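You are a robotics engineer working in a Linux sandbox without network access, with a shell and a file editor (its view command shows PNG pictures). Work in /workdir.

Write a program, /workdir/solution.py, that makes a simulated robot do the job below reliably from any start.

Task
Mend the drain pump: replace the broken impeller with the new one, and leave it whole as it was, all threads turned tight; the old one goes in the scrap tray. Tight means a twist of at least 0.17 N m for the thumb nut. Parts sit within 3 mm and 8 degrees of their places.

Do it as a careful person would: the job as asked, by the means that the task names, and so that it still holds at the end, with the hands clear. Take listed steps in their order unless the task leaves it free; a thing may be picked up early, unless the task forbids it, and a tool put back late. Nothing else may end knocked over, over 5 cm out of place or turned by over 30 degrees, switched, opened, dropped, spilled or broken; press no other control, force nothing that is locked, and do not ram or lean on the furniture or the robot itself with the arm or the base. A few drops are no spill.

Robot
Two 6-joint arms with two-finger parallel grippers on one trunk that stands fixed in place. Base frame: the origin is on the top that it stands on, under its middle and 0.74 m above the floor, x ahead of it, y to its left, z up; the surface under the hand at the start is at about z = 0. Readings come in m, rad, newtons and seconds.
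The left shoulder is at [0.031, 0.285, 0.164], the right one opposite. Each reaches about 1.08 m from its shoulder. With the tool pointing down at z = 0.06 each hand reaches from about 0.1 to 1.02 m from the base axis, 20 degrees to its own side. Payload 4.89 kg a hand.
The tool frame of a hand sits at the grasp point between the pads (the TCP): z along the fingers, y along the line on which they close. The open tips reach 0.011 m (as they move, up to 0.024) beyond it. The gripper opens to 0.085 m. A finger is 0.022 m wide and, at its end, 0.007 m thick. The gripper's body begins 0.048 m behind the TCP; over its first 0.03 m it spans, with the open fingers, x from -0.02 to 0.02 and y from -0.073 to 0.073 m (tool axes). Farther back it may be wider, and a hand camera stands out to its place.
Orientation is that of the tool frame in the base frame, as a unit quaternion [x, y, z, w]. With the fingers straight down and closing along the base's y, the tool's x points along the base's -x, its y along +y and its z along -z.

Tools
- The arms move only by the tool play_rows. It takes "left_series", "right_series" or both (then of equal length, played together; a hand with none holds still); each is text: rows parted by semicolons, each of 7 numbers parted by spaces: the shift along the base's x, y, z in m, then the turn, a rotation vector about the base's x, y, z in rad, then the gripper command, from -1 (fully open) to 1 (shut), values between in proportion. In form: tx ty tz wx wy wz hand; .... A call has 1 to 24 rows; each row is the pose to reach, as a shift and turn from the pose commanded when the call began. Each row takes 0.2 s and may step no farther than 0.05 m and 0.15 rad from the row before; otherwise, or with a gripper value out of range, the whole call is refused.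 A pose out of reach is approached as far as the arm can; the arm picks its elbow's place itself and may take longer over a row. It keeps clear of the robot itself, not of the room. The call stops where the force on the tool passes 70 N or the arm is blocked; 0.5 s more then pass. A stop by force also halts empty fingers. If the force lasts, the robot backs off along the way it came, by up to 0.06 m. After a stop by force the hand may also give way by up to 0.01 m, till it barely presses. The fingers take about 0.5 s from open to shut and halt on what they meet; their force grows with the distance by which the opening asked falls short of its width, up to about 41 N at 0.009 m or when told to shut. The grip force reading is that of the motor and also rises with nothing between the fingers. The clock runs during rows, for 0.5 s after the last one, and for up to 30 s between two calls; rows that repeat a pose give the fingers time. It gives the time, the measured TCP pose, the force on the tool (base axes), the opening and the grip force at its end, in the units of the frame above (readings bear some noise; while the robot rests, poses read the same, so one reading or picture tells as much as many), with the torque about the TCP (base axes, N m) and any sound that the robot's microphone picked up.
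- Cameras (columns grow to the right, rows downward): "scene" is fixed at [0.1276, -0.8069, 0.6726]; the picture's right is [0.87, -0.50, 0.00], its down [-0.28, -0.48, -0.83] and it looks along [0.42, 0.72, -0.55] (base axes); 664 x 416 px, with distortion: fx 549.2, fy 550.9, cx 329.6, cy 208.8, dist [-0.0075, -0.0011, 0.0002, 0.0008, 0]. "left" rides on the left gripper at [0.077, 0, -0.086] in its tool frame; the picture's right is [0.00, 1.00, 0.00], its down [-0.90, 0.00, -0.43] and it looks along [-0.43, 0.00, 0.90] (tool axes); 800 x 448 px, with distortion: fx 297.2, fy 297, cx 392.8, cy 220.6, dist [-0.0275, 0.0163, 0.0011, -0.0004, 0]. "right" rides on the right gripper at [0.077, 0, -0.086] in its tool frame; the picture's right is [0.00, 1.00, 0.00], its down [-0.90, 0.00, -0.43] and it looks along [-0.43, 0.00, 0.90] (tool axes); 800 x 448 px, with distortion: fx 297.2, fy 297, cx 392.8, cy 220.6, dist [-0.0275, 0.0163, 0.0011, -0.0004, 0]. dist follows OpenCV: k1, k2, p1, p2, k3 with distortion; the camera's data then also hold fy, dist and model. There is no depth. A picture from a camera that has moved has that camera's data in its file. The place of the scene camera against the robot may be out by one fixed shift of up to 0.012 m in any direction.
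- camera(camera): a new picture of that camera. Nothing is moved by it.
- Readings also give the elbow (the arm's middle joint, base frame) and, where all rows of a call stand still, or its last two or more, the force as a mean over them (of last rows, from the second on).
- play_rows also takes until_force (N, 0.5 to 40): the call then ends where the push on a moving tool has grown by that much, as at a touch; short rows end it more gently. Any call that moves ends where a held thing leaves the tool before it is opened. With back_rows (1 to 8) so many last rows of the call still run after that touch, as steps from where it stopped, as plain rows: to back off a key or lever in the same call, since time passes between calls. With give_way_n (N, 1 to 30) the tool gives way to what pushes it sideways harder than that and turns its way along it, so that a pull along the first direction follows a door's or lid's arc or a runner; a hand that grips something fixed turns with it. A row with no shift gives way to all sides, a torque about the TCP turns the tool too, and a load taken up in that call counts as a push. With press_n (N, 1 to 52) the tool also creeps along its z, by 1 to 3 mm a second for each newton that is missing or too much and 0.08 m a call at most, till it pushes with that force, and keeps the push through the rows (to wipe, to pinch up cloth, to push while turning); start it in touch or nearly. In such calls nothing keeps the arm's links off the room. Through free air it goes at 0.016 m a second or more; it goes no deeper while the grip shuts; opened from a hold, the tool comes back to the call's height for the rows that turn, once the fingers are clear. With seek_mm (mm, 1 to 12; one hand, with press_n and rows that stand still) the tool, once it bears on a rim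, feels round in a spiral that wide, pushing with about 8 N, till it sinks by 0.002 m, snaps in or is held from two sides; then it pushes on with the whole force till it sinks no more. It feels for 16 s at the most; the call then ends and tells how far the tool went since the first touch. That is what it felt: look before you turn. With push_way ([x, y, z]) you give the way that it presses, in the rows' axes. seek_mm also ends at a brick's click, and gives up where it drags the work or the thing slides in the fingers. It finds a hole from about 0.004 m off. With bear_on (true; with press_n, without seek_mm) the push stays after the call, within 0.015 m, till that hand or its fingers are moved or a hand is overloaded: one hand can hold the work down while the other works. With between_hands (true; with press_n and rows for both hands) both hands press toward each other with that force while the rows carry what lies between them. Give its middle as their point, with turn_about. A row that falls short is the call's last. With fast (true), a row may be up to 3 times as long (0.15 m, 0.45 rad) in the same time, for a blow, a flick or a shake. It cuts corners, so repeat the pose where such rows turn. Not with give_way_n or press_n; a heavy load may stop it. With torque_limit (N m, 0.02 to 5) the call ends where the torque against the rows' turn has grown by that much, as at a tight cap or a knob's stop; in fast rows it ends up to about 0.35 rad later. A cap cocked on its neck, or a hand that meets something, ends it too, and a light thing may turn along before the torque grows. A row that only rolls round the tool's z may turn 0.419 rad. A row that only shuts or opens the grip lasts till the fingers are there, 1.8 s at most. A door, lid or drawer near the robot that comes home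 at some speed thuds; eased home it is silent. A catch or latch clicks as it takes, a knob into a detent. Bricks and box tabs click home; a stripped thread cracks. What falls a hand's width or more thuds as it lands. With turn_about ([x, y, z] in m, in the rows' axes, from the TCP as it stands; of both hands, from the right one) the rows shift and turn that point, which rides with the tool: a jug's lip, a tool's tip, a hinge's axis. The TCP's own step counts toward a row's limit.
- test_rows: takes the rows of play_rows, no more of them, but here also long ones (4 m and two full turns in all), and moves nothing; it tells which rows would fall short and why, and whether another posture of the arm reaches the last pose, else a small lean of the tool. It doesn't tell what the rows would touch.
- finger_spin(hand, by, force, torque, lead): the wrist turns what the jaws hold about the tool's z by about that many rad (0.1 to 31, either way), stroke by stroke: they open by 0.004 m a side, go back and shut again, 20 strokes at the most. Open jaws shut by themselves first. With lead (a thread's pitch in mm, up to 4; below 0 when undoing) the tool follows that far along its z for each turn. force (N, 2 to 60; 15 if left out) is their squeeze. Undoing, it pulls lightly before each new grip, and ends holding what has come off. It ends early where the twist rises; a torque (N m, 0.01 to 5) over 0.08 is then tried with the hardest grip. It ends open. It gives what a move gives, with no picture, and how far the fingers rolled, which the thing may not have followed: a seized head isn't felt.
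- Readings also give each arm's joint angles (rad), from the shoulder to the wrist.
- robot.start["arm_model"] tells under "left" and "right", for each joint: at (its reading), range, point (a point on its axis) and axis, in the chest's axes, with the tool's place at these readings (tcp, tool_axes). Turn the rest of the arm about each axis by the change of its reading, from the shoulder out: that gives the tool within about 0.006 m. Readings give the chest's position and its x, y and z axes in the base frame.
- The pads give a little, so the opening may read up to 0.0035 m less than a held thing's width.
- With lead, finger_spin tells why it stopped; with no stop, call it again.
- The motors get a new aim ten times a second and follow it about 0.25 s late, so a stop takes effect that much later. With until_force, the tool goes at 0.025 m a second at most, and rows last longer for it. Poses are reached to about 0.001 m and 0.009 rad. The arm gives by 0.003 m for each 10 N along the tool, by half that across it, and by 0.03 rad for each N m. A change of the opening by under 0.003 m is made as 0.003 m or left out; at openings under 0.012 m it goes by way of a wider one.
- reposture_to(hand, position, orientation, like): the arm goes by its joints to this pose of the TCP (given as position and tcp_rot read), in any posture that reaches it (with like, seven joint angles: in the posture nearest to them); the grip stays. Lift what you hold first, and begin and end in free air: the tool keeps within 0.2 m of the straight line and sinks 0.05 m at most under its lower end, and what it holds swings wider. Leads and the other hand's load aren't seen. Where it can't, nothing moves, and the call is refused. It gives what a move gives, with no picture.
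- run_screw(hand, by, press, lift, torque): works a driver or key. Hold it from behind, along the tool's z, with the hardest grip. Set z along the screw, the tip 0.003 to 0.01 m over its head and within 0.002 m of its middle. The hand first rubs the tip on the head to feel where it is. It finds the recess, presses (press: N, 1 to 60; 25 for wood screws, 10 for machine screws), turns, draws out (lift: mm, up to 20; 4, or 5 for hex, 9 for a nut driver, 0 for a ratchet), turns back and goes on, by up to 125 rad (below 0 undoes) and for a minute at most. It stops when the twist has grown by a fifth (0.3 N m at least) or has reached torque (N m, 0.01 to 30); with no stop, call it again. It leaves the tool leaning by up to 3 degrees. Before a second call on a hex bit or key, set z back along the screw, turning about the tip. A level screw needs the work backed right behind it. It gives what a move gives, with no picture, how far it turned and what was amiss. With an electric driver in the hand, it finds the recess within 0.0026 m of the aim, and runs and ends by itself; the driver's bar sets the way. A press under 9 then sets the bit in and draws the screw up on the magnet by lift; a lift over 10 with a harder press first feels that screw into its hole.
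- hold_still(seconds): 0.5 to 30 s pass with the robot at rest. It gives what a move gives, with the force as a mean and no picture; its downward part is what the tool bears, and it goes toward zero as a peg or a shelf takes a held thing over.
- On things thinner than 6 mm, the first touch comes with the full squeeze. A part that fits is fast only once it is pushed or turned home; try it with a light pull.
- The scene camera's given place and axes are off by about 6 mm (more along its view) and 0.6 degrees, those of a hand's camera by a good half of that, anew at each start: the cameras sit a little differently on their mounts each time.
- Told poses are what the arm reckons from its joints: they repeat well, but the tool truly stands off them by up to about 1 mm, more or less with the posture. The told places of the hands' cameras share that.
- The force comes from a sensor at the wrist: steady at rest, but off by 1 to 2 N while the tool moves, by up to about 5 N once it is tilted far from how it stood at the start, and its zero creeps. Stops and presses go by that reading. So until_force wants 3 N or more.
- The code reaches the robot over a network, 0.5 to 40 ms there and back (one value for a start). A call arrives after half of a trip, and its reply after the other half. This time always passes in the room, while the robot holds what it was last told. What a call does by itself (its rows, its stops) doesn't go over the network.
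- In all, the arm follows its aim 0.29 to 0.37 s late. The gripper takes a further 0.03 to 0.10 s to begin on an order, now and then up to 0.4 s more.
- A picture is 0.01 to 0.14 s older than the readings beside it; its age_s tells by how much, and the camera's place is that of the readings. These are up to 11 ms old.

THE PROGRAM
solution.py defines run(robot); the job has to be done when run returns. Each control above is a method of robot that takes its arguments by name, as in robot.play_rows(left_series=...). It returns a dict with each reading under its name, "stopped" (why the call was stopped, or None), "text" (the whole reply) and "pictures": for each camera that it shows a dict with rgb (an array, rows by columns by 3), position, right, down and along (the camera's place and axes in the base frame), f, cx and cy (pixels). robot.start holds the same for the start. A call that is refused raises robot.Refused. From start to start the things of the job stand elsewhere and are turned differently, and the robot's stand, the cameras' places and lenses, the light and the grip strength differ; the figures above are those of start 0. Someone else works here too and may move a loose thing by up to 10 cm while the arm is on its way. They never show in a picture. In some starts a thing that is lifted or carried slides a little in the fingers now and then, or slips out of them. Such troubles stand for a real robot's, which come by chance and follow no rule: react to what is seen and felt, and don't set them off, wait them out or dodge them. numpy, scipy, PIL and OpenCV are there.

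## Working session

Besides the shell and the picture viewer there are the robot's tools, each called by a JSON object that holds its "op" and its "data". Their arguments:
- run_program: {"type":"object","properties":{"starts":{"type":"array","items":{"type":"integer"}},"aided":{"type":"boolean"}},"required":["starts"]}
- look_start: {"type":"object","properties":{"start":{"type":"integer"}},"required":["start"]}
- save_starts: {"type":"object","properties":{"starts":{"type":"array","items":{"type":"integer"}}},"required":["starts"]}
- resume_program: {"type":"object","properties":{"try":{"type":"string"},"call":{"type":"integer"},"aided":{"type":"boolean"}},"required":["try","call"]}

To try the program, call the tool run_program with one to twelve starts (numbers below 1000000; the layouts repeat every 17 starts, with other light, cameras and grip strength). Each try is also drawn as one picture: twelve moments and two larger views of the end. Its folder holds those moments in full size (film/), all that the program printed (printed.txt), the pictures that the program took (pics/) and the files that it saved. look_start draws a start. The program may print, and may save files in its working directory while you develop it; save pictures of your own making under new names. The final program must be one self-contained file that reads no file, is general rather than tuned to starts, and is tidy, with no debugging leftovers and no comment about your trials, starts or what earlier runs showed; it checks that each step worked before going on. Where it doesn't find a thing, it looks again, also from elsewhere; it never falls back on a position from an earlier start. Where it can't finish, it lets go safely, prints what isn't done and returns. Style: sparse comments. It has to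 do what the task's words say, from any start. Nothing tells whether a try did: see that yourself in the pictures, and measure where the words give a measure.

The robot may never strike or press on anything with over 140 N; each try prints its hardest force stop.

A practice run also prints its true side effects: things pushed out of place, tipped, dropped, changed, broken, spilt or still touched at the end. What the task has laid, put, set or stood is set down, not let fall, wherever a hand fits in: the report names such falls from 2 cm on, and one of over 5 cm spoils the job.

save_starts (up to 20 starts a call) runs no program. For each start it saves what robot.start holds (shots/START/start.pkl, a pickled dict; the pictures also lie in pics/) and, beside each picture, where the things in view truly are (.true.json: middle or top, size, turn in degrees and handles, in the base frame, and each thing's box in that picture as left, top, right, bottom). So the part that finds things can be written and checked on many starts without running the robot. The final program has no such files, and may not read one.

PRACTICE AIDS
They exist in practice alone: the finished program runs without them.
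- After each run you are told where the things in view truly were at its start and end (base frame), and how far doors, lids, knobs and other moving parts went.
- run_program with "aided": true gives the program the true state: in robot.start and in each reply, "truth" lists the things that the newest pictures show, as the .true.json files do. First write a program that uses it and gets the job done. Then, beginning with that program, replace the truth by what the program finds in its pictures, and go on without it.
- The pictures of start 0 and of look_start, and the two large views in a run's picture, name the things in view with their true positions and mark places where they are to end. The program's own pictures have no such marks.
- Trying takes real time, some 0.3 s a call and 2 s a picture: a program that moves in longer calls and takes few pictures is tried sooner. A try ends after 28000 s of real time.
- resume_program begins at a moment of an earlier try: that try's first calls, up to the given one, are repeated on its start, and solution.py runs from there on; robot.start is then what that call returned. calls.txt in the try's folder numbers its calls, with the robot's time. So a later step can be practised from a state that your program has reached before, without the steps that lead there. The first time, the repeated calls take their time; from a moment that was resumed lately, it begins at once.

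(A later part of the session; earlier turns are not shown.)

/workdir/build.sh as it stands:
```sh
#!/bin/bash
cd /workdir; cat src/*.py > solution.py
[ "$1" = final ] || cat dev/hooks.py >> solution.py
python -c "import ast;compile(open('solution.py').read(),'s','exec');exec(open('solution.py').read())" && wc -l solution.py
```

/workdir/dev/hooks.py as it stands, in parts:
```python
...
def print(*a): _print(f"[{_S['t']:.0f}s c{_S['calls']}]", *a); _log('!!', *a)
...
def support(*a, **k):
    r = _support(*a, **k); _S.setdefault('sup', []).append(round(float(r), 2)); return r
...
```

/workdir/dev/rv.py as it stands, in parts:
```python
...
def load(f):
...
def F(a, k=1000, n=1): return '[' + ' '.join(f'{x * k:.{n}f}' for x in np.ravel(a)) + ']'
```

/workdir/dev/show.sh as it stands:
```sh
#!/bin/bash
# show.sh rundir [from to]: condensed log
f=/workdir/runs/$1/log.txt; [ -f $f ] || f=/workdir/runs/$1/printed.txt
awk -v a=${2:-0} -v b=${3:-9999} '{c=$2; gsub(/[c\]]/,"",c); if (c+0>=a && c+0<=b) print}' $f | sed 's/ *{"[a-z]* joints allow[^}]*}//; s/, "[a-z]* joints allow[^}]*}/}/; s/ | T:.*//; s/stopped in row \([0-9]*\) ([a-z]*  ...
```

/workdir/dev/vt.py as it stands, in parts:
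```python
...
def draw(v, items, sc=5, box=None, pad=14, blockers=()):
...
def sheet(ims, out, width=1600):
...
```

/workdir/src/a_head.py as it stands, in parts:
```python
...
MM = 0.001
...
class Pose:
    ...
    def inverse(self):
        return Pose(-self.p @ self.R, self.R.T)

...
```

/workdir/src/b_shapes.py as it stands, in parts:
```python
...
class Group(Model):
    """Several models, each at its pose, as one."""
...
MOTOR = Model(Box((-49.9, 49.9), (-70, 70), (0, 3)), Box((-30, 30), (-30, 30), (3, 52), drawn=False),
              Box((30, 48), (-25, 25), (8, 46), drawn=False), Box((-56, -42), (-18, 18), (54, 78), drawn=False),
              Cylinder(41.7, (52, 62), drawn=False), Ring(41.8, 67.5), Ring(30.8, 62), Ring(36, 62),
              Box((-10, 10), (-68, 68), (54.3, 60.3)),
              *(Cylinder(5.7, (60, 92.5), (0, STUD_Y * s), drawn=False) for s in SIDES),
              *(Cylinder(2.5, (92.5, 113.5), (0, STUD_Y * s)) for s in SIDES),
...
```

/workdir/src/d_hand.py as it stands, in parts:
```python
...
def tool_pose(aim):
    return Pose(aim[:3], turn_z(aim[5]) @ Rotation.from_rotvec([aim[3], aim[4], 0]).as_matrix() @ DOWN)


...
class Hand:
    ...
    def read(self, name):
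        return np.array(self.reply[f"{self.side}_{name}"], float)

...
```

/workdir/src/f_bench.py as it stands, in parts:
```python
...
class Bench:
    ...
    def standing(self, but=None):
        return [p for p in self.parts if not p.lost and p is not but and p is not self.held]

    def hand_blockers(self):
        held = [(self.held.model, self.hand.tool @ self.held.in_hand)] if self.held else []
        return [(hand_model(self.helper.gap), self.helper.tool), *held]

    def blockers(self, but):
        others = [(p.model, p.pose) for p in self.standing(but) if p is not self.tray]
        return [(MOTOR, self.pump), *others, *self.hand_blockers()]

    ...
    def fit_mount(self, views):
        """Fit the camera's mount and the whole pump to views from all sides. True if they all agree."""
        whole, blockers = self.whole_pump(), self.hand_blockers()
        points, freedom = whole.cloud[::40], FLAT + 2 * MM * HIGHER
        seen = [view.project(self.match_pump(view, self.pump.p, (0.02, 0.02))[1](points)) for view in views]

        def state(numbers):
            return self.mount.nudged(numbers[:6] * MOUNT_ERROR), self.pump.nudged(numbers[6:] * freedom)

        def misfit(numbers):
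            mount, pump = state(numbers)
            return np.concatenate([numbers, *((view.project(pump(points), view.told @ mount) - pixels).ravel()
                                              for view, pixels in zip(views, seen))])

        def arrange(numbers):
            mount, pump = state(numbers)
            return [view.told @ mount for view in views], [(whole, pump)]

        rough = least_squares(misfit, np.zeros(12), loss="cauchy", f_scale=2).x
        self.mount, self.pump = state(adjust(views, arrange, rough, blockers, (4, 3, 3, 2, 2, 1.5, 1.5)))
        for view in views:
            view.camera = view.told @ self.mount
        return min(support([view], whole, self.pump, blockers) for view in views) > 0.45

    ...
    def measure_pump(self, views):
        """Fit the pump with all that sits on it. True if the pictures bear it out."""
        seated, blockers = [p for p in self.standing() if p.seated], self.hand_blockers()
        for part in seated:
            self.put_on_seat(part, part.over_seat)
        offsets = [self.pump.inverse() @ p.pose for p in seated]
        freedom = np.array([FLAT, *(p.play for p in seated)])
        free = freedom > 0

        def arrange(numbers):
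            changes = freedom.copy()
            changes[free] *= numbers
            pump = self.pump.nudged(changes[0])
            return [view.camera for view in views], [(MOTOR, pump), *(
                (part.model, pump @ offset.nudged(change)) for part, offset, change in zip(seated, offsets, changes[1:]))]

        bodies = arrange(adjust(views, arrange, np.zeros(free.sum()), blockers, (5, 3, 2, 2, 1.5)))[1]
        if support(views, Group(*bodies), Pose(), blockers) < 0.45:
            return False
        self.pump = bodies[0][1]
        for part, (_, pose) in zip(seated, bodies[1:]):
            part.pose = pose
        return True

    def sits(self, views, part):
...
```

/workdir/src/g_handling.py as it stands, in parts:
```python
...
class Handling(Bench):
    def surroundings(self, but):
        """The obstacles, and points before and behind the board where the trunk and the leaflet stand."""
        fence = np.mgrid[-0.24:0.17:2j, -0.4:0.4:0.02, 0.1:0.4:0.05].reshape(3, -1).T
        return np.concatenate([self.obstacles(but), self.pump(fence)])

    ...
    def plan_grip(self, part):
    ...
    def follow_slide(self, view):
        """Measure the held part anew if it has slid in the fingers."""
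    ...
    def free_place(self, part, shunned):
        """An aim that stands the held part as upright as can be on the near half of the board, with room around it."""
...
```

View /tmp/m.png

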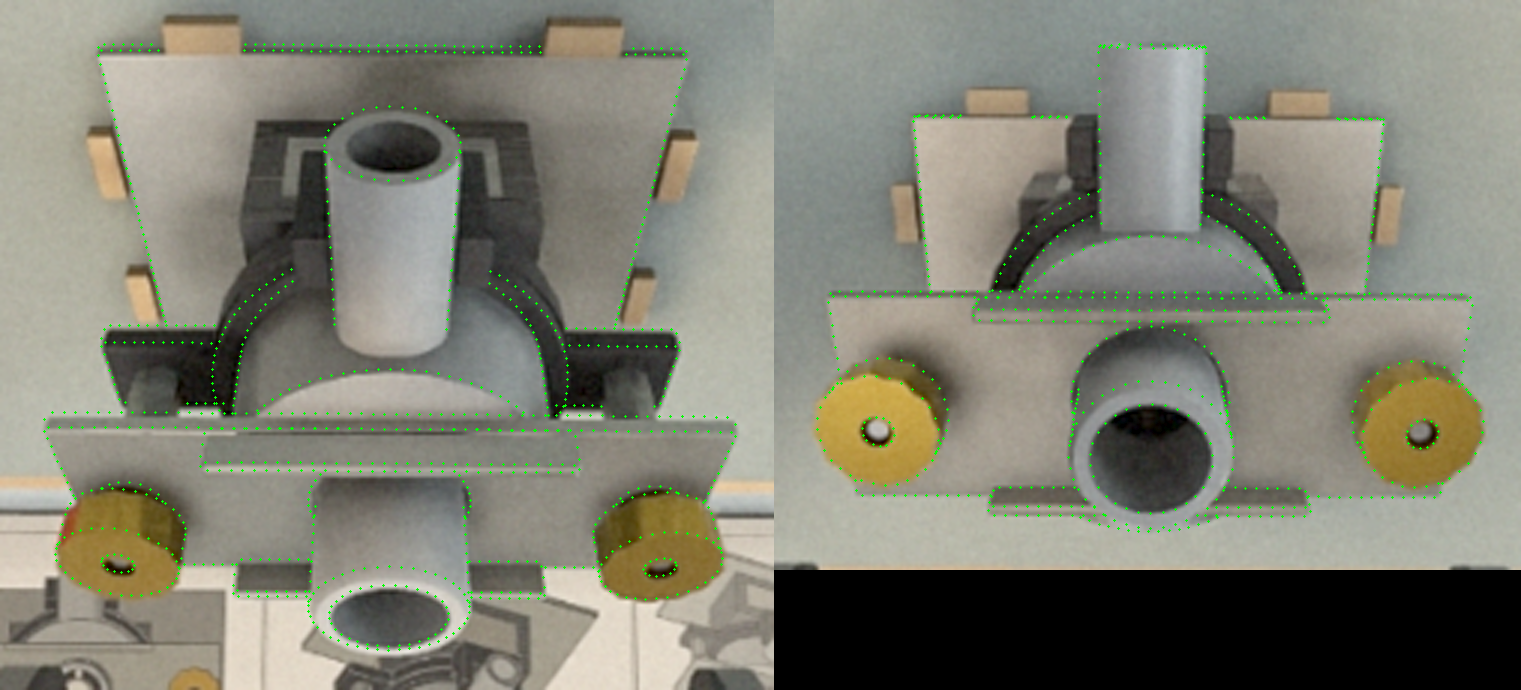

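```bash
cd /workdir && sed -i 's/for view in views) > 0.45$/for view in views) > 0.35/' src/f_bench.py && cat > /tmp/low.py <<'EOF'
exec(open('/workdir/dev/rv.py').read())
import time
for s in (0, 2, 3):
  for f in sorted(glob.glob(f'/workdir/runs/018_start{s}/v*.pkl')):
    d = pickle.load(open(f, 'rb'))
    if not d['held'] or np.abs(d['p'][:2] - d['pump'][0][:2]).max() > 0.06: continue
    if d['held'][0].startswith('broken') or int(f[-7:-4]) < 30: continue
    job, v = load(f); p0 = job.pump; out = []
    for dx, dy in ((0, 0), (1.5, 1), (-1.5, -1)):
        job.pump = Pose(p0.p + (dx * MM, dy * MM, 0), p0.R); ok = job.measure_pump([v])
        out.append(f'{ok} {F((job.pump.p - p0.p)[:2])} {np.degrees(job.pump.yaw - p0.yaw):.1f}')
    sup = support([v], Group((MOTOR, job.pump), *((p.model, p.pose) for p in job.standing() if p.seated)), Pose(), job.hand_blockers())
    b = job.held.in_hand; job.follow_slide(v)
    print(s, f[-7:-4], d['held'][0][:9], f'z {d["p"][2]:.3f} sup {sup:.2f}', out, F(b.p), F(job.held.in_hand.p))
job, v = load('/workdir/runs/018_start0/v024.pkl')
for p in job.standing():
    if p is job.tray: continue
    t = time.time(); a = job.plan_grip(p); print(p.name, F(p.pose.p), F(p.pose.inverse()(a[:3])), F(a[3:], 57.3), f'{time.time() - t:.1f}s')
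    if not p.seated:
        p.in_hand, job.held = tool_pose(a).inverse() @ p.pose, p; t = time.time(); a = job.free_place(p, []); job.held = None
        print('   place', F(a[:3]), F(a[3:], 57.3), f'{time.time() - t:.1f}s')
EOF
python /tmp/low.py
```

```text
0 035 new impel z 0.208 sup 0.79 ['True [-0.1 -1.2] 0.0', 'True [-0.1 -1.2] 0.0', 'True [-0.1 -1.2] -0.0'] [0.3 0.5 40.8] [0.3 0.5 40.8]
0 036 new impel z 0.138 sup 0.69 ['True [0.2 0.1] 0.1', 'True [0.2 0.1] 0.1', 'True [0.2 0.1] 0.1'] [0.3 0.5 40.8] [0.3 0.3 40.8]
0 041 housing z 0.208 sup 0.80 ['True [0.3 -0.3] 0.1', 'True [0.3 -0.3] 0.1', 'True [0.3 -0.3] 0.1'] [0.7 0.5 65.1] [0.7 0.2 64.8]
0 042 housing z 0.160 sup 0.73 ['True [-0.2 0.5] 0.1', 'True [-0.2 0.5] 0.1', 'True [-0.2 0.5] 0.1'] [0.7 0.5 65.1] [0.7 0.6 64.7]
0 047 clamp pla z 0.209 sup 0.85 ['True [-0.2 -0.1] -0.1', 'True [-0.1 -0.1] -0.1', 'True [-0.3 -0.1] -0.1'] [-0.7 0.3 24.5] [-0.7 0.2 25.4]
0 048 clamp pla z 0.174 sup 0.88 ['True [0.2 0.0] 0.2', 'True [0.2 0.0] 0.2', 'True [0.2 0.0] 0.2'] [-0.7 0.3 24.5] [-0.7 -0.1 25.4]
0 053 right thu z 0.208 sup 0.66 ['True [0.2 0.1] -0.3', 'True [0.2 0.1] -0.2', 'True [0.2 0.1] -0.3'] [0.6 0.6 27.4] [0.6 0.1 27.1]
0 054 right thu z 0.162 sup 0.61 ['True [-0.1 0.1] 0.2', 'True [-0.1 0.1] 0.1', 'True [-0.1 0.1] 0.1'] [0.6 0.2 27.2] [0.6 0.4 27.8]
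0 061 left thum z 0.208 sup 0.59 ['True [-0.0 -0.0] 0.0', 'True [-0.0 -0.0] 0.0', 'True [-0.1 -0.1] 0.0'] [-0.2 0.5 27.4] [-0.2 0.9 26.8]
0 062 left thum z 0.162 sup 0.51 ['True [0.1 -0.1] 0.2', 'True [0.1 -0.1] 0.2', 'True [0.1 -0.3] 0.3'] [-0.6 0.8 27.2] [-0.6 0.6 27.6]
2 035 new impel z 0.208 sup 0.82 ['True [-0.2 -0.3] -0.1', 'True [-0.2 -0.3] -0.1', 'True [-0.2 -0.3] -0.1'] [-0.6 0.4 41.0] [-0.6 0.6 40.6]
2 036 new impel z 0.139 sup 0.74 ['True [0.2 -0.0] -0.1', 'True [0.2 -0.0] -0.1', 'True [0.2 -0.0] -0.1'] [-1.3 0.6 41.6] [-1.3 0.6 41.6]
2 041 housing z 0.208 sup 0.78 ['True [-0.1 0.1] 0.1', 'True [-0.0 0.1] 0.1', 'True [-0.2 0.0] -0.4'] [-0.4 0.1 65.1] [-0.4 0.4 64.7]
2 042 housing z 0.160 sup 0.72 ['True [0.2 0.1] -0.0', 'True [0.2 0.1] -0.1', 'True [0.1 0.1] -0.3'] [-0.4 0.1 65.1] [-0.4 0.4 64.9]
2 047 clamp pla z 0.209 sup 0.87 ['True [-0.9 0.1] 0.1', 'True [-0.8 0.1] 0.1', 'True [-1.0 0.1] 0.1'] [0.5 0.2 24.7] [0.5 0.2 24.7]
2 048 clamp pla z 0.174 sup 0.91 ['True [-0.6 0.1] -0.1', 'True [-0.6 0.1] -0.1', 'True [-0.7 0.1] -0.1'] [0.5 0.2 24.7] [0.5 -0.1 24.9]
2 053 right thu z 0.209 sup 0.73 ['True [0.1 0.8] -0.1', 'True [0.2 0.8] -0.1', 'True [0.1 0.8] -0.1'] [-0.6 0.8 27.7] [-0.6 0.6 27.9]
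2 054 right thu z 0.162 sup 0.72 ['True [-0.3 -0.3] -0.1', 'True [-0.2 -0.2] -0.1', 'True [-0.6 -0.3] -0.4'] [-0.6 0.8 27.7] [-0.6 0.8 28.5]
2 061 left thum z 0.209 sup 0.71 ['True [-0.5 0.2] -0.3', 'True [-0.4 0.1] -0.3', 'True [-0.5 0.2] -0.3'] [-0.1 0.2 27.5] [-0.1 0.5 26.6]
2 062 left thum z 0.162 sup 0.61 ['True [0.3 0.0] 0.1', 'True [0.4 -0.0] 0.1', 'True [0.1 0.0] 0.1'] [-1.0 0.4 27.5] [-1.0 0.4 27.5]
3 037 new impel z 0.209 sup 0.79 ['True [0.6 0.3] -0.3', 'True [0.6 0.3] -0.3', 'True [0.6 0.3] -0.3'] [0.7 -0.7 41.7] [0.7 -0.8 40.8]
3 038 new impel z 0.140 sup 0.72 ['True [-0.2 0.2] 0.0', 'True [-0.2 0.2] 0.0', 'True [-0.2 0.2] 0.0'] [-0.0 -0.9 41.9] [-0.0 -0.5 42.2]
3 043 housing z 0.208 sup 0.76 ['True [0.3 0.1] 0.0', 'True [0.3 0.1] 0.2', 'True [0.3 0.1] -0.0'] [0.2 -0.7 64.8] [0.2 -0.6 64.0]
3 044 housing z 0.159 sup 0.65 ['True [-0.2 0.1] 0.1', 'True [-0.1 0.1] 0.1', 'True [-0.5 0.0] -0.0'] [-0.2 -0.6 64.1] [-0.2 -0.6 64.1]
3 049 clamp pla z 0.209 sup 0.85 ['True [-0.0 0.1] 0.1', 'True [0.0 0.1] 0.1', 'True [-0.1 0.1] 0.1'] [-0.3 0.1 24.1] [-0.3 0.1 24.1]
3 050 clamp pla z 0.175 sup 0.81 ['True [0.0 -0.1] -0.1', 'True [0.1 -0.1] -0.1', 'True [-0.9 -0.1] -0.1'] [-0.3 0.1 24.1] [-0.3 0.2 25.0]
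3 055 right thu z 0.209 sup 0.68 ['True [-0.4 0.4] 0.0', 'True [-0.4 0.4] 0.0', 'True [-0.4 0.4] 0.0'] [-0.3 -0.5 27.2] [-0.3 -0.8 26.8]
3 056 right thu z 0.163 sup 0.64 ['True [-0.1 0.1] 0.0', 'True [-0.1 0.0] -0.1', 'True [-0.2 0.1] 0.1'] [-0.3 -0.5 27.2] [-0.3 -0.9 27.3]
3 065 left thum z 0.209 sup 0.58 ['True [0.6 -1.2] -0.1', 'True [0.6 -1.2] -0.1', 'True [0.5 -1.2] -0.1'] [0.5 -0.6 27.0] [-1.8 -0.7 25.8]
3 066 left thum z 0.162 sup 0.55 ['True [-0.2 -0.2] 0.2', 'True [-0.1 -0.2] 0.1', 'True [-0.2 -0.2] 0.0'] [-2.9 -0.6 27.4] [-2.9 -0.6 27.4]
housing [264.4 -224.0 8.6] [0.0 0.0 65.0] [0.0 0.0 45.2] 0.2s
   place [284.4 -224.0 73.6] [0.0 -0.0 45.0] 0.1s
clamp plate [264.0 91.8 8.6] [0.0 0.0 24.0] [0.0 0.0 89.9] 0.0s
   place [284.4 91.0 32.6] [0.0 -0.0 90.0] 0.1s
right thumb nut [264.5 -104.0 8.6] [0.0 0.0 27.5] [0.0 0.0 60.4] 0.1s
   place [284.4 -104.0 36.1] [0.0 -0.0 10.0] 0.1s
left thumb nut [264.4 -28.8 8.6] [0.0 0.0 27.5] [0.0 0.0 29.9] 0.1s
   place [284.4 -29.0 36.1] [0.0 -0.0 10.0] 0.1s
broken impeller [394.4 -69.0 72.6] [0.0 0.0 41.0] [0.0 0.0 90.0] 0.0s
new impeller [387.8 116.1 8.6] [0.0 0.0 41.0] [0.0 0.0 -66.6] 0.1s
   place [324.4 196.0 49.6] [0.0 -0.0 45.0] 0.1s
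```

```bash
cd /workdir && sed -i 's/np.mgrid\[-0.24:0.17:2j/np.mgrid[-0.26:0.17:2j/' src/g_handling.py && dev/show.sh 018_start3 | grep -E "HELD|= hold|follow_slide" | cut -c1-220 | sed 's/sup \[[^]]*\]//' | tail -32; cat > /tmp/v.py <<'EOF'
exec(open('/workdir/dev/rv.py').read())
ims = []
for f in ('018_start0/v062', '018_start3/v066'):
    job, v = load(f'/workdir/runs/{f}.pkl'); job.measure_pump([v])
    items = [(MOTOR, job.pump), *((p.model, p.pose) for p in job.standing() if p.seated)]
    print([(p.name, F((job.pump.inverse() @ p.pose).p - p.seat.p), round(support([v], p.model, p.pose, job.blockers(p)), 2)) for p in job.standing() if p.seated], support([v], MOTOR, job.pump, job.blockers(None)[1:]))
    ims.append(draw(v, items + job.hand_blockers()[1:], 3))
sheet(ims, '/tmp/m.png', 1900)
EOF
python /tmp/v.py
```

```text
[255s c123] = hold housing ->   in hand [-0.1 -1.2 65.6] [0.3 -0.5 0.4]
[260s c127]  HELD pump housing [18.7 0.4 32.8] tilt 0 yaw -90.0
[260s c127]  = follow_slide housing -> False  in hand [-0.1 -1.2 65.6] [0.3 -0.5 0.4]
[296s c151]  = hold broken impeller ->   in hand [0.8 -0.0 40.8] [-0.1 -0.0 90.1]
[334s c175] = hold broken impeller ->   in hand [-0.6 0.4 41.5] [-0.0 0.1 90.2]
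[341s c179]  HELD broken impeller [-0.8 0.2 28.2] tilt 0 yaw 72.0
[341s c179]  = follow_slide broken impeller -> False  in hand [-0.6 0.4 41.5] [-0.0 0.1 90.2]
[361s c195] = hold new impeller ->   in hand [0.7 -0.7 41.7] [0.0 0.0 -90.0]
[366s c199]   HELD new impeller [0.7 -0.1 29.1] tilt 0 yaw -90.0
[366s c199]   = follow_slide new impeller -> True  in hand [-0.0 -0.9 41.9] [-0.2 0.2 -90.0]
[368s c201]   HELD new impeller [0.5 -0.1 29.0] tilt 0 yaw -90.0
[368s c201]   = follow_slide new impeller -> True  in hand [0.3 -0.5 41.2] [1.0 -0.9 -89.8]
[397s c222] = hold housing ->   in hand [0.2 -0.7 64.8] [0.2 -0.1 58.8]
[402s c226]  HELD pump housing [9.0 15.9 31.3] tilt 1 yaw -90.0
[402s c226]  = follow_slide housing -> True  in hand [-0.2 -0.6 64.1] [0.0 -0.4 58.9]
[403s c228]  HELD pump housing [8.9 16.1 32.3] tilt 0 yaw -90.0
[403s c228]  = follow_slide housing -> False  in hand [-0.2 -0.6 64.1] [0.0 -0.4 58.9]
[421s c243] = hold clamp plate ->   in hand [-0.3 0.1 24.1] [-0.1 -0.0 90.1]
[426s c247]  HELD clamp plate [-0.4 0.3 17.5] tilt 0 yaw -90.0
[426s c247]  = follow_slide clamp plate -> False  in hand [-0.3 0.1 24.1] [-0.1 -0.0 90.1]
[427s c249]  HELD clamp plate [-0.5 0.7 17.6] tilt 0 yaw -90.0
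[427s c249]  = follow_slide clamp plate -> False  in hand [-0.3 0.1 24.1] [-0.1 -0.0 90.1]
[446s c264] = hold right thumb nut ->   in hand [-0.3 -0.5 27.2] [-0.2 0.1 29.8]
[451s c268]  HELD thumb nut [-0.1 0.3 19.8] tilt 0 yaw 134.0
[451s c268]  = follow_slide right thumb nut -> False  in hand [-0.3 -0.5 27.2] [-0.2 0.1 29.8]
[452s c270]  HELD thumb nut [0.4 0.3 19.7] tilt 0 yaw 134.0
[452s c270]  = follow_slide right thumb nut -> False  in hand [-0.3 -0.5 27.2] [-0.2 0.1 29.8]
[548s c320] = hold left thumb nut ->   in hand [0.5 -0.6 27.0] [0.0 -0.1 60.3]
[554s c324]  HELD thumb nut [-1.4 0.4 17.9] tilt 0 yaw 106.0
[554s c324]  = follow_slide left thumb nut -> True  in hand [-2.9 -0.6 27.4] [0.1 0.1 60.3]
[555s c326]  HELD thumb nut [-1.0 0.1 17.9] tilt 0 yaw 105.0
[555s c326]  = follow_slide left thumb nut -> False  in hand [-2.9 -0.6 27.4] [0.1 0.1 60.3]
[('housing', '[0.8 1.3 0.1]', np.float64(0.67)), ('clamp plate', '[0.3 1.2 0.3]', np.float64(0.64)), ('right thumb nut', '[0.0 -0.0 0.3]', np.float64(0.75)), ('new impeller', '[0.0 0.0 -0.0]', np.float64(0.0))] 0.7172482337459085
[('housing', '[1.2 0.5 0.1]', np.float64(0.72)), ('clamp plate', '[0.5 0.5 0.4]', np.float64(0.69)), ('right thumb nut', '[0.0 -0.0 0.5]', np.float64(0.79)), ('new impeller', '[0.0 0.0 -0.0]', np.float64(0.0))] 0.7838476573640635
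```

View /tmp/m.png

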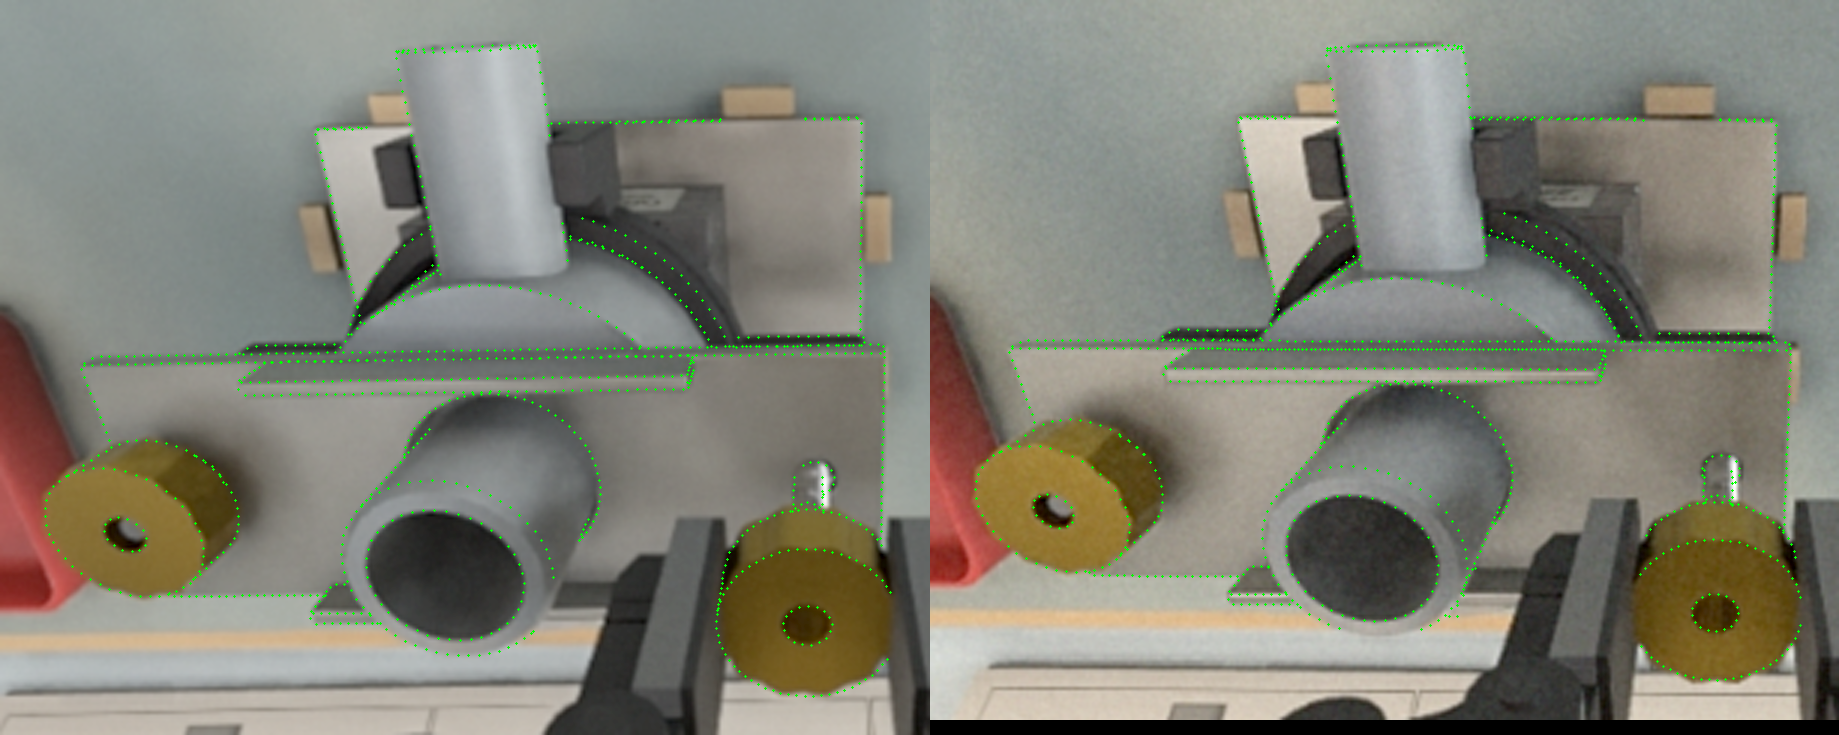

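```bash
cd /workdir && python - <<'EOF'
def sub(path, old, new):
    s = open(path).read(); assert s.count(old) == 1, (path, old, s.count(old)); open(path, 'w').write(s.replace(old, new))
F='src/f_bench.py'
sub(F, '''        if support(views, Group(*bodies), Pose(), blockers) < 0.45:
            return False
        self.pump = bodies[0][1]
''', '''        pump = bodies[0][1]
        if support(views, Group(*((model, pump.inverse() @ pose) for model, pose in bodies)), pump, blockers) < 0.45:
            return False
        self.pump = pump
''')
EOF
./build.sh
```

```text
1518 solution.py
```

{"op": "run_program", "data": {"starts": [8], "aided": true}}

```text
start 8: the program ran to its end; ended at 373 s after 188 calls; force stops 0; side effects: none; picture: runs/022_start8/film.png
truly, at the start (base frame, m): pump housing middle [0.376, -0.07, 0.104], turned -90.0 degrees; clamp plate middle [0.394, -0.07, 0.111], turned -90.0 degrees; new impeller middle [0.414, 0.165, 0.022], turned 165.0 degrees; thumb nut middle [0.394, -0.014, 0.117], turned -90.0 degrees; thumb nut middle [0.394, -0.126, 0.117], turned -90.0 degrees; scrap tray top [0.434, -0.29, 0.013], turned -90.0 degrees; scrap tray middle [0.434, -0.29, 0.022], turned -90.0 degrees; pump leaflet middle [0.632, -0.07, 0.133], turned -90.0 degrees; pump motor middle [0.391, -0.07, 0.066], turned -90.0 degrees; pump board middle [0.364, -0.07, 0.009], turned -90.0 degrees
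truly, at the end (base frame, m): pump housing middle [0.266, -0.224, 0.042], turned -90.0 degrees; clamp plate middle [0.285, 0.09, 0.016], turned -90.0 degrees; new impeller middle [0.414, 0.165, 0.022], turned 165.0 degrees; thumb nut middle [0.265, -0.03, 0.017], turned 173.0 degrees; thumb nut middle [0.264, -0.104, 0.017], turned 175.0 degrees; broken impeller middle [0.324, 0.211, 0.022], turned 180.0 degrees; scrap tray top [0.434, -0.29, 0.013], turned -90.0 degrees; pump motor middle [0.392, -0.069, 0.066], turned -90.0 degrees; pump board middle [0.364, -0.07, 0.009], turned -90.0 degrees
[353s c179] Stopped: the broken impeller could not be laid in the tray. Not done: put the broken impeller in the tray; press on the new impeller; put back the housing; put back the plate; screw on the thumb nuts; tighten the thumb nuts; check the whole pump.
```

```bash
cd /workdir && dev/show.sh 022_start8 124 170 | cut -c1-200; dev/show.sh 022_start8 46 60 | cut -c1-200
```

```text
[273s c124]  HELD pump housing [17.6 -0.3 30.9] tilt 0 yaw -90.0
[273s c124]  LOOK v023
[273s c124]  = spot left thumb nut -> True sup [0.77, 0.32, 0.34, 0.78] [264.2 -28.9 8.0] yaw 10.1 tilt 0.0
[273s c124]  = follow_slide housing ->  sup [0.51, 0.56, 0.61, 0.39, 0.31, 0.32, 0.6, 0.28, 0.25] in hand [-0.9 -0.4 65.1] [-0.2 -0.1 0.4]
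[273s c124]  > set_down housing
[274s c125]   ~r n=2  to [284.3 -224.5 111.2] [-0.2 0.1 0.4] err [-0.4 0.3 -0.4] [-0.1 0.2 0.2] F[-0.6 1.4 -0.5] Mz 0.01 gap 31.9  
[277s c126]   ~r n=9 {'until_force': 5.0} to [284.3 -224.5 81.1] [-0.2 0.1 0.4] err [-0.7 0.2 0.1] [-0.1 0.2 0.2] F[0.2 1.2 0.1] Mz 0.03 gap 31.9  
[279s c127]   ~r n=9 {'until_force': 5.0} to [284.3 -224.5 67.1] [-0.2 0.1 0.4] err [-0.8 0.3 6.2] [-0.1 0.1 0.2] F[0.6 1.0 0.7] Mz 0.0 gap 31.9 NOT r7 force
[280s c128]   ~r n=2  to [283.5 -224.2 73.3] [-0.3 0.2 0.6] err [0.0 0.0 -0.1] [0.0 0.0 0.0] F[0.5 0.6 0.2] Mz 0.02 gap 47.7  
[282s c129]   ~r n=3  to [283.5 -224.2 103.3] [-0.3 0.2 0.6] err [0.0 -0.1 -0.1] [0.0 0.0 0.0] F[0.3 0.8 -0.8] Mz -0.02 gap 47.7  
[283s c130] ~r n=4  to [283.5 -224.2 208.0] [-0.3 0.2 0.6] err [0.2 0.0 0.1] [-0.0 -0.0 -0.0] F[0.2 0.9 -0.3] Mz 0.0 gap 47.7  
[285s c131] ~r n=7  to [375.0 -10.1 208.0] [0.0 0.0 0.0] err [0.5 0.2 -0.0] [-0.0 -0.2 0.0] F[-0.6 -0.6 -0.5] Mz 0.03 gap 47.7  
[285s c132] LOOK v024
[285s c132] = measure_pump  -> True sup [0.73] [394.8 -70.2 8.0] yaw -0.1 tilt 0.0 broken [0.0 0.0 0.0]88.4
[285s c132] = spot clamp plate -> True sup [0.77, 0.3, 0.27, 0.32, 0.34, 0.32, 0.77] [283.8 89.7 8.0] yaw -0.3 tilt 0.0
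[285s c132] = spot left thumb nut -> True sup [0.78, 0.77] [263.7 -30.7 8.0] yaw -0.0 tilt 0.0
[285s c132] > grasp broken impeller
[285s c132]  = plan_grip broken impeller ->  sup [] [394.8 -70.2 113.0] [0.0 0.0 89.9] in part [0.0 0.0 41.0] w 0.0148
[289s c133]  ~r n=13  to [394.8 -70.2 208.0] [0.0 0.0 89.9] err [0.1 -0.1 -0.4] [0.1 -0.1 -0.0] F[-0.2 1.3 -0.2] Mz 0.0 gap 47.7  
[289s c134]  LOOK v025
[289s c134]  = measure_pump  -> True sup [0.72] [394.7 -70.0 8.0] yaw -0.1 tilt 0.0 broken [0.0 0.0 0.0]90.0
[289s c134]  = plan_grip broken impeller ->  sup [] [394.7 -70.0 113.0] [0.0 0.0 89.9] in part [0.0 0.0 41.0] w 0.0148
[290s c135]  ~r n=3  to [394.7 -70.0 133.7] [0.0 0.0 89.9] err [0.5 -0.3 -0.0] [0.1 -0.1 -0.1] F[0.2 0.3 1.1] Mz 0.02 gap 25.6  
[290s c136]  LOOK v026
[290s c136]  = measure_pump  -> True sup [0.67] [394.9 -69.8 8.0] yaw -0.2 tilt 0.0 broken [0.0 0.0 0.0]89.8
[292s c137]  ~r n=2  to [394.9 -69.8 125.7] [0.0 0.0 89.7] err [-0.5 0.1 -0.2] [-0.2 0.2 -0.0] F[0.1 0.4 1.0] Mz 0.01 gap 25.6  
[293s c138]  ~r n=5 {'until_force': 6} to [394.9 -69.8 113.0] [0.0 0.0 89.7] err [-0.3 0.3 0.1] [-0.2 0.2 0.1] F[0.3 0.0 0.1] Mz 0.01 gap 25.6  
[295s c139]  ~r n=2  to [394.9 -69.8 113.0] [0.0 0.0 89.7] err [-0.5 0.3 0.2] [-0.2 0.2 0.1] F[-0.9 0.3 0.2] Mz 0.0 gap 14.7  
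[295s c139] > pull_impeller broken impeller
[295s c140]   LOOK v027
[295s c140]  = hold broken impeller ->  sup [] in hand [0.3 -0.3 41.2] [-0.2 -0.2 0.1]
[298s c141]  ~l n=13  to [396.4 270.2 268.0] [0.0 0.0 -90.2] err [-0.5 -0.2 -0.3] [0.2 0.3 -0.1] F[0.0 0.6 0.1] Mz -0.01 gap 60.5  
[300s c142]  ~l n=9  to [395.8 130.2 188.0] [0.0 -57.3 -90.2] err [0.0 0.8 -0.0] [0.1 0.2 0.1] F[1.4 0.9 1.4] Mz -0.16 gap 60.5  
[302s c143]  ~l n=6  to [395.3 10.2 142.5] [0.0 -57.3 -90.2] err [-0.6 0.2 0.3] [0.1 0.2 0.1] F[2.0 1.0 1.7] Mz -0.21 gap 60.5  
[305s c144]  ~l n=8  to [395.1 -40.3 107.0] [0.0 -57.3 -90.2] err [-0.4 0.4 0.1] [0.1 0.2 0.1] F[1.6 1.1 1.5] Mz -0.17 gap 60.5  
[305s c144]  > bear_down 
[306s c145]   ~l n=9 {'until_force': 5.0} to [395.1 -40.3 85.0] [0.0 -57.3 -90.2] err [-0.3 0.4 10.7] [0.0 -0.0 0.1] F[1.8 0.1 2.9] Mz -0.18 gap 60.5 NOT r7 force
[308s c146]   ~l n=2  to [394.8 -39.9 92.7] [0.0 -57.3 -90.1] err [0.1 0.0 2.9] [-0.0 -0.2 0.1] F[1.5 -0.2 10.6] Mz -0.13 gap 60.5  
[309s c147]   ~l n=2  to [394.8 -39.9 89.7] [0.0 -57.3 -90.1] err [0.1 0.1 5.7] [-0.0 -0.5 -0.1] F[1.1 -0.2 19.6] Mz -0.13 gap 60.9  
[310s c148]   ~l n=2  to [394.8 -39.9 86.7] [0.0 -57.3 -90.1] err [0.1 0.1 8.5] [-0.1 -0.9 -0.1] F[0.9 -0.5 28.0] Mz -0.08 gap 61.1  
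[312s c149]   ~l n=2  to [394.8 -39.9 84.4] [0.0 -57.3 -90.1] err [0.1 -0.7 8.6] [0.2 -1.2 -0.5] F[0.9 -3.0 27.2] Mz -0.13 gap 59.6  
[313s c150]   ~l n=2  to [394.8 -39.9 81.9] [0.0 -57.3 -90.1] err [0.4 -0.9 10.8] [0.2 -1.4 -0.6] F[-0.5 -3.0 32.8] Mz -0.16 gap 59.6  
[314s c151]   ~l n=2  to [394.8 -39.9 80.3] [0.0 -57.3 -90.1] err [0.4 -0.8 12.3] [0.2 -1.5 -0.5] F[0.7 -5.1 36.3] Mz -0.12 gap 59.6  
[315s c152]   ~l n=2  to [394.8 -39.9 79.2] [0.0 -57.3 -90.1] err [0.4 -0.8 13.4] [0.2 -1.6 -0.5] F[0.4 -5.2 39.2] Mz -0.12 gap 60.1  
[316s c153]   ~l n=2  to [394.8 -39.9 78.4] [0.0 -57.3 -90.1] err [0.1 -2.4 12.1] [0.5 -1.2 -0.7] F[1.9 -9.2 35.2] Mz -0.19 gap 59.2  
[317s c154]   ~l n=2  to [394.8 -39.9 77.2] [0.0 -57.3 -90.1] err [0.0 -2.9 12.5] [0.4 -1.1 -0.7] F[1.6 -11.3 37.6] Mz -0.15 gap 59.6  
[318s c155]   ~l n=2  to [394.8 -39.9 76.3] [0.0 -57.3 -90.1] err [0.0 -3.2 12.9] [0.4 -1.1 -0.7] F[1.3 -11.1 38.8] Mz -0.15 gap 58.8  
[320s c156]   ~l n=2  to [394.8 -39.9 75.5] [0.0 -57.3 -90.1] err [0.2 -3.5 13.3] [0.4 -1.1 -0.8] F[0.2 -13.4 40.2] Mz -0.22 gap 58.4  
[321s c157]   ~l n=2  to [394.8 -39.9 74.7] [0.0 -57.3 -90.1] err [0.3 -3.5 14.1] [0.4 -1.4 -0.9] F[-0.3 -10.6 44.7] Mz -0.18 gap 58.8  
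[326s c158]  ~r n=21  to [394.9 -69.8 143.0] [0.0 0.0 89.7] err [-0.6 0.8 0.7] [-0.2 0.2 0.1] F[0.7 1.4 -0.4] Mz -0.01 gap 14.7  {'heard': 'pop'}
[326s c159]  ~r n=1  to [394.9 -69.8 143.0] [0.0 0.0 89.7] err [-0.6 0.8 0.7] [-0.2 0.2 0.1] F[0.4 0.6 -0.1] Mz 0.0 gap 14.7  
[327s c160]  ~l n=2  to [395.1 -40.3 107.0] [0.0 -57.3 -90.2] err [-0.2 -0.0 -0.5] [-0.2 -0.1 -0.1] F[1.5 0.7 1.0] Mz -0.18 gap 60.9 NOT r2 the held thing left the tool; the commanded pose is now the 
[328s c161]  ~l n=2  to [395.1 -40.3 107.0] [0.0 -57.3 -90.2] err [0.0 0.1 -0.4] [-0.2 -0.1 -0.1] F[1.3 0.8 1.3] Mz -0.16 gap 61.1  
[330s c162]  ~l n=3  to [395.3 10.2 142.5] [0.0 -57.3 -90.2] err [-0.7 -0.0 -0.4] [-0.3 -0.1 -0.0] F[1.5 0.4 1.8] Mz -0.14 gap 61.1  
[331s c163]  ~l n=5  to [395.8 130.2 188.0] [0.0 -57.3 -90.2] err [0.1 -0.1 0.1] [-0.2 -0.1 -0.1] F[1.5 0.5 1.9] Mz -0.16 gap 61.1  
[334s c164]  ~l n=9  to [396.4 270.2 268.0] [0.0 0.0 -90.2] err [-0.4 -0.2 -0.3] [0.2 -0.2 0.1] F[0.7 -0.2 -0.3] Mz -0.01 gap 61.1  
[337s c165]  ~l n=13  to [400.0 500.0 350.0] [0.0 0.0 0.0] err [0.2 0.4 0.0] [0.0 0.0 0.1] F[0.3 -0.6 -0.1] Mz 0.0 gap 61.1  
[337s c165] > scrap broken impeller
[337s c165]  > carry 
[338s c166]   ~r n=3  to [394.9 -69.8 171.8] [0.0 0.0 89.7] err [-0.6 0.5 0.4] [-0.2 0.2 0.1] F[0.2 0.6 -0.2] Mz 0.01 gap 14.7  
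[342s c167]   ~r n=16  to [434.9 -291.1 87.2] [0.0 0.0 0.0] err [-0.5 0.3 0.6] [-0.3 0.5 0.0] F[0.2 0.9 -0.1] Mz 0.02 gap 14.7  
[342s c168]  HELD broken impeller [0.2 -0.0 26.8] tilt 0 yaw -180.0
[342s c168]  LOOK v028
[342s c168]  = follow_slide broken impeller ->  sup [0.62, 0.67, 0.75, 0.75, 0.38, 0.29, 0.74, 0.7, 0.64] in hand [0.3 -0.2 40.8] [-0.2 -0.2 0.1]
[342s c168]  = spot scrap tray -> True sup [0.45, 0.5, 0.47, 0.45] [445.7 -309.4 -16.9] yaw -179.6 tilt 0.0
[342s c168]  > carry 
[344s c169]   ~r n=3  to [446.0 -309.2 86.9] [0.0 0.0 0.0] err [-1.0 0.5 0.5] [-0.3 0.5 0.1] F[0.7 0.5 -0.5] Mz 0.02 gap 14.7  
[344s c170]  HELD broken impeller [0.8 -0.1 26.4] tilt 0 yaw -180.0
[344s c170]  LOOK v029
[344s c170]  = follow_slide broken impeller ->  sup [0.57, 0.65, 0.72, 0.73, 0.38, 0.31, 0.72, 0.54, 0.62] in hand [0.3 0.0 40.8] [-0.2 -0.2 0.1]
[344s c170]  = spot scrap tray -> True sup [0.51, 0.52, 0.47, 0.35] [445.9 -266.6 -16.9] yaw -0.1 tilt 0.0
[344s c170]  > carry 
[116s c46]   LOOK v010
[116s c46]  = hold right thumb nut ->  sup [] in hand [-0.8 0.2 28.6] [-0.2 -0.3 -0.3]
[116s c46]  > lift right thumb nut
[119s c47]   ~r n=8 {'until_force': 6.5} to [394.1 -125.6 160.5] [0.0 0.0 0.0] err [-0.0 0.2 0.1] [-0.2 0.3 -0.2] F[0.0 0.0 -0.6] Mz 0.01 gap 23.9  
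[119s c47] > park right thumb nut
[119s c47]  > carry 
[120s c48]   ~r n=2  to [394.1 -125.6 170.3] [0.0 0.0 0.0] err [-0.3 0.2 0.0] [-0.2 0.3 -0.2] F[0.7 0.4 -1.0] Mz 0.0 gap 23.9  
[123s c49]   ~r n=11  to [263.5 -105.0 74.6] [-0.2 0.3 9.8] err [-0.3 0.3 -0.2] [-0.2 0.3 -0.0] F[-0.1 -0.1 0.2] Mz 0.01 gap 23.9  
[123s c50]  HELD thumb nut [-1.0 -0.3 23.4] tilt 0 yaw 175.0
[123s c50]  LOOK v011
[123s c50]  = follow_slide right thumb nut ->  sup [0.12, 0.79, 0.77, 0.8, 0.77, 0.76, 0.11, 0.72, 0.73] in hand [-0.8 0.0 31.5] [-0.2 -0.3 -0.3]
[123s c50]  > set_down right thumb nut
[124s c51]   ~r n=2  to [263.5 -104.8 74.6] [-0.2 0.3 9.8] err [-0.1 0.1 -0.0] [-0.2 0.3 -0.1] F[-0.2 0.2 0.2] Mz 0.0 gap 23.9  
[126s c52]   ~r n=8 {'until_force': 5.0} to [263.5 -104.8 47.5] [-0.2 0.3 9.8] err [0.1 0.4 -0.1] [-0.2 0.3 -0.1] F[-0.3 0.0 -0.7] Mz 0.0 gap 23.9  
[128s c53]   ~r n=8 {'until_force': 5.0} to [263.5 -104.8 33.5] [-0.2 0.3 9.8] err [-0.1 0.5 6.7] [-0.2 0.3 -0.1] F[-0.5 0.1 1.0] Mz 0.02 gap 23.9 NOT r7 force
[130s c54]   ~r n=2  to [263.4 -104.3 40.2] [-0.4 0.6 9.6] err [0.0 -0.1 0.0] [0.0 0.0 0.0] F[-0.8 0.2 0.4] Mz 0.03 gap 34.0  
[131s c55]   ~r n=3  to [263.4 -104.3 70.2] [-0.4 0.6 9.6] err [0.0 -0.2 -0.1] [0.0 0.0 0.0] F[-0.6 -0.3 -0.6] Mz 0.01 gap 34.0  
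[131s c55] > grasp left thumb nut
[131s c55]  = plan_grip left thumb nut ->  sup [] [393.9 -13.6 135.7] [0.0 0.0 0.1] in part [0.0 0.0 27.5] w 0.024800000000000003
[133s c56]  ~r n=5  to [263.4 -104.3 208.0] [-0.4 0.6 9.6] err [0.1 -0.1 0.1] [0.0 0.0 0.0] F[0.1 0.3 -0.6] Mz 0.0 gap 34.0  
[134s c57]  ~r n=5  to [393.9 -13.6 208.0] [0.0 0.0 0.1] err [0.4 0.3 -0.1] [-0.1 0.0 -0.1] F[0.1 0.5 -0.1] Mz 0.01 gap 34.0  
[134s c58]  LOOK v012
[134s c58]  = measure_pump  -> True sup [0.63] [394.6 -70.1 8.0] yaw 0.2 tilt 0.0 housing[-0.3 -0.1 -0.0]0.2 clamp p[-0.1 -0.0 0.1]0.2 left th[0.0 0.0 -0.4]0.2
[134s c58]  = plan_grip left thumb nut ->  sup [] [394.4 -14.1 135.1] [0.0 0.0 0.2] in part [0.0 0.0 27.5] w 0.024800000000000003
[136s c59]  ~r n=2  to [394.4 -14.1 208.0] [0.0 0.0 0.2] err [0.3 0.1 0.1] [0.0 0.0 -0.2] F[-0.5 0.7 -0.8] Mz 0.01 gap 34.0  
[137s c60]  ~r n=3  to [394.4 -14.1 159.0] [0.0 0.0 0.2] err [-0.2 -0.4 0.4] [-0.1 0.0 -0.2] F[0.1 0.3 1.0] Mz 0.01 gap 34.0  
```

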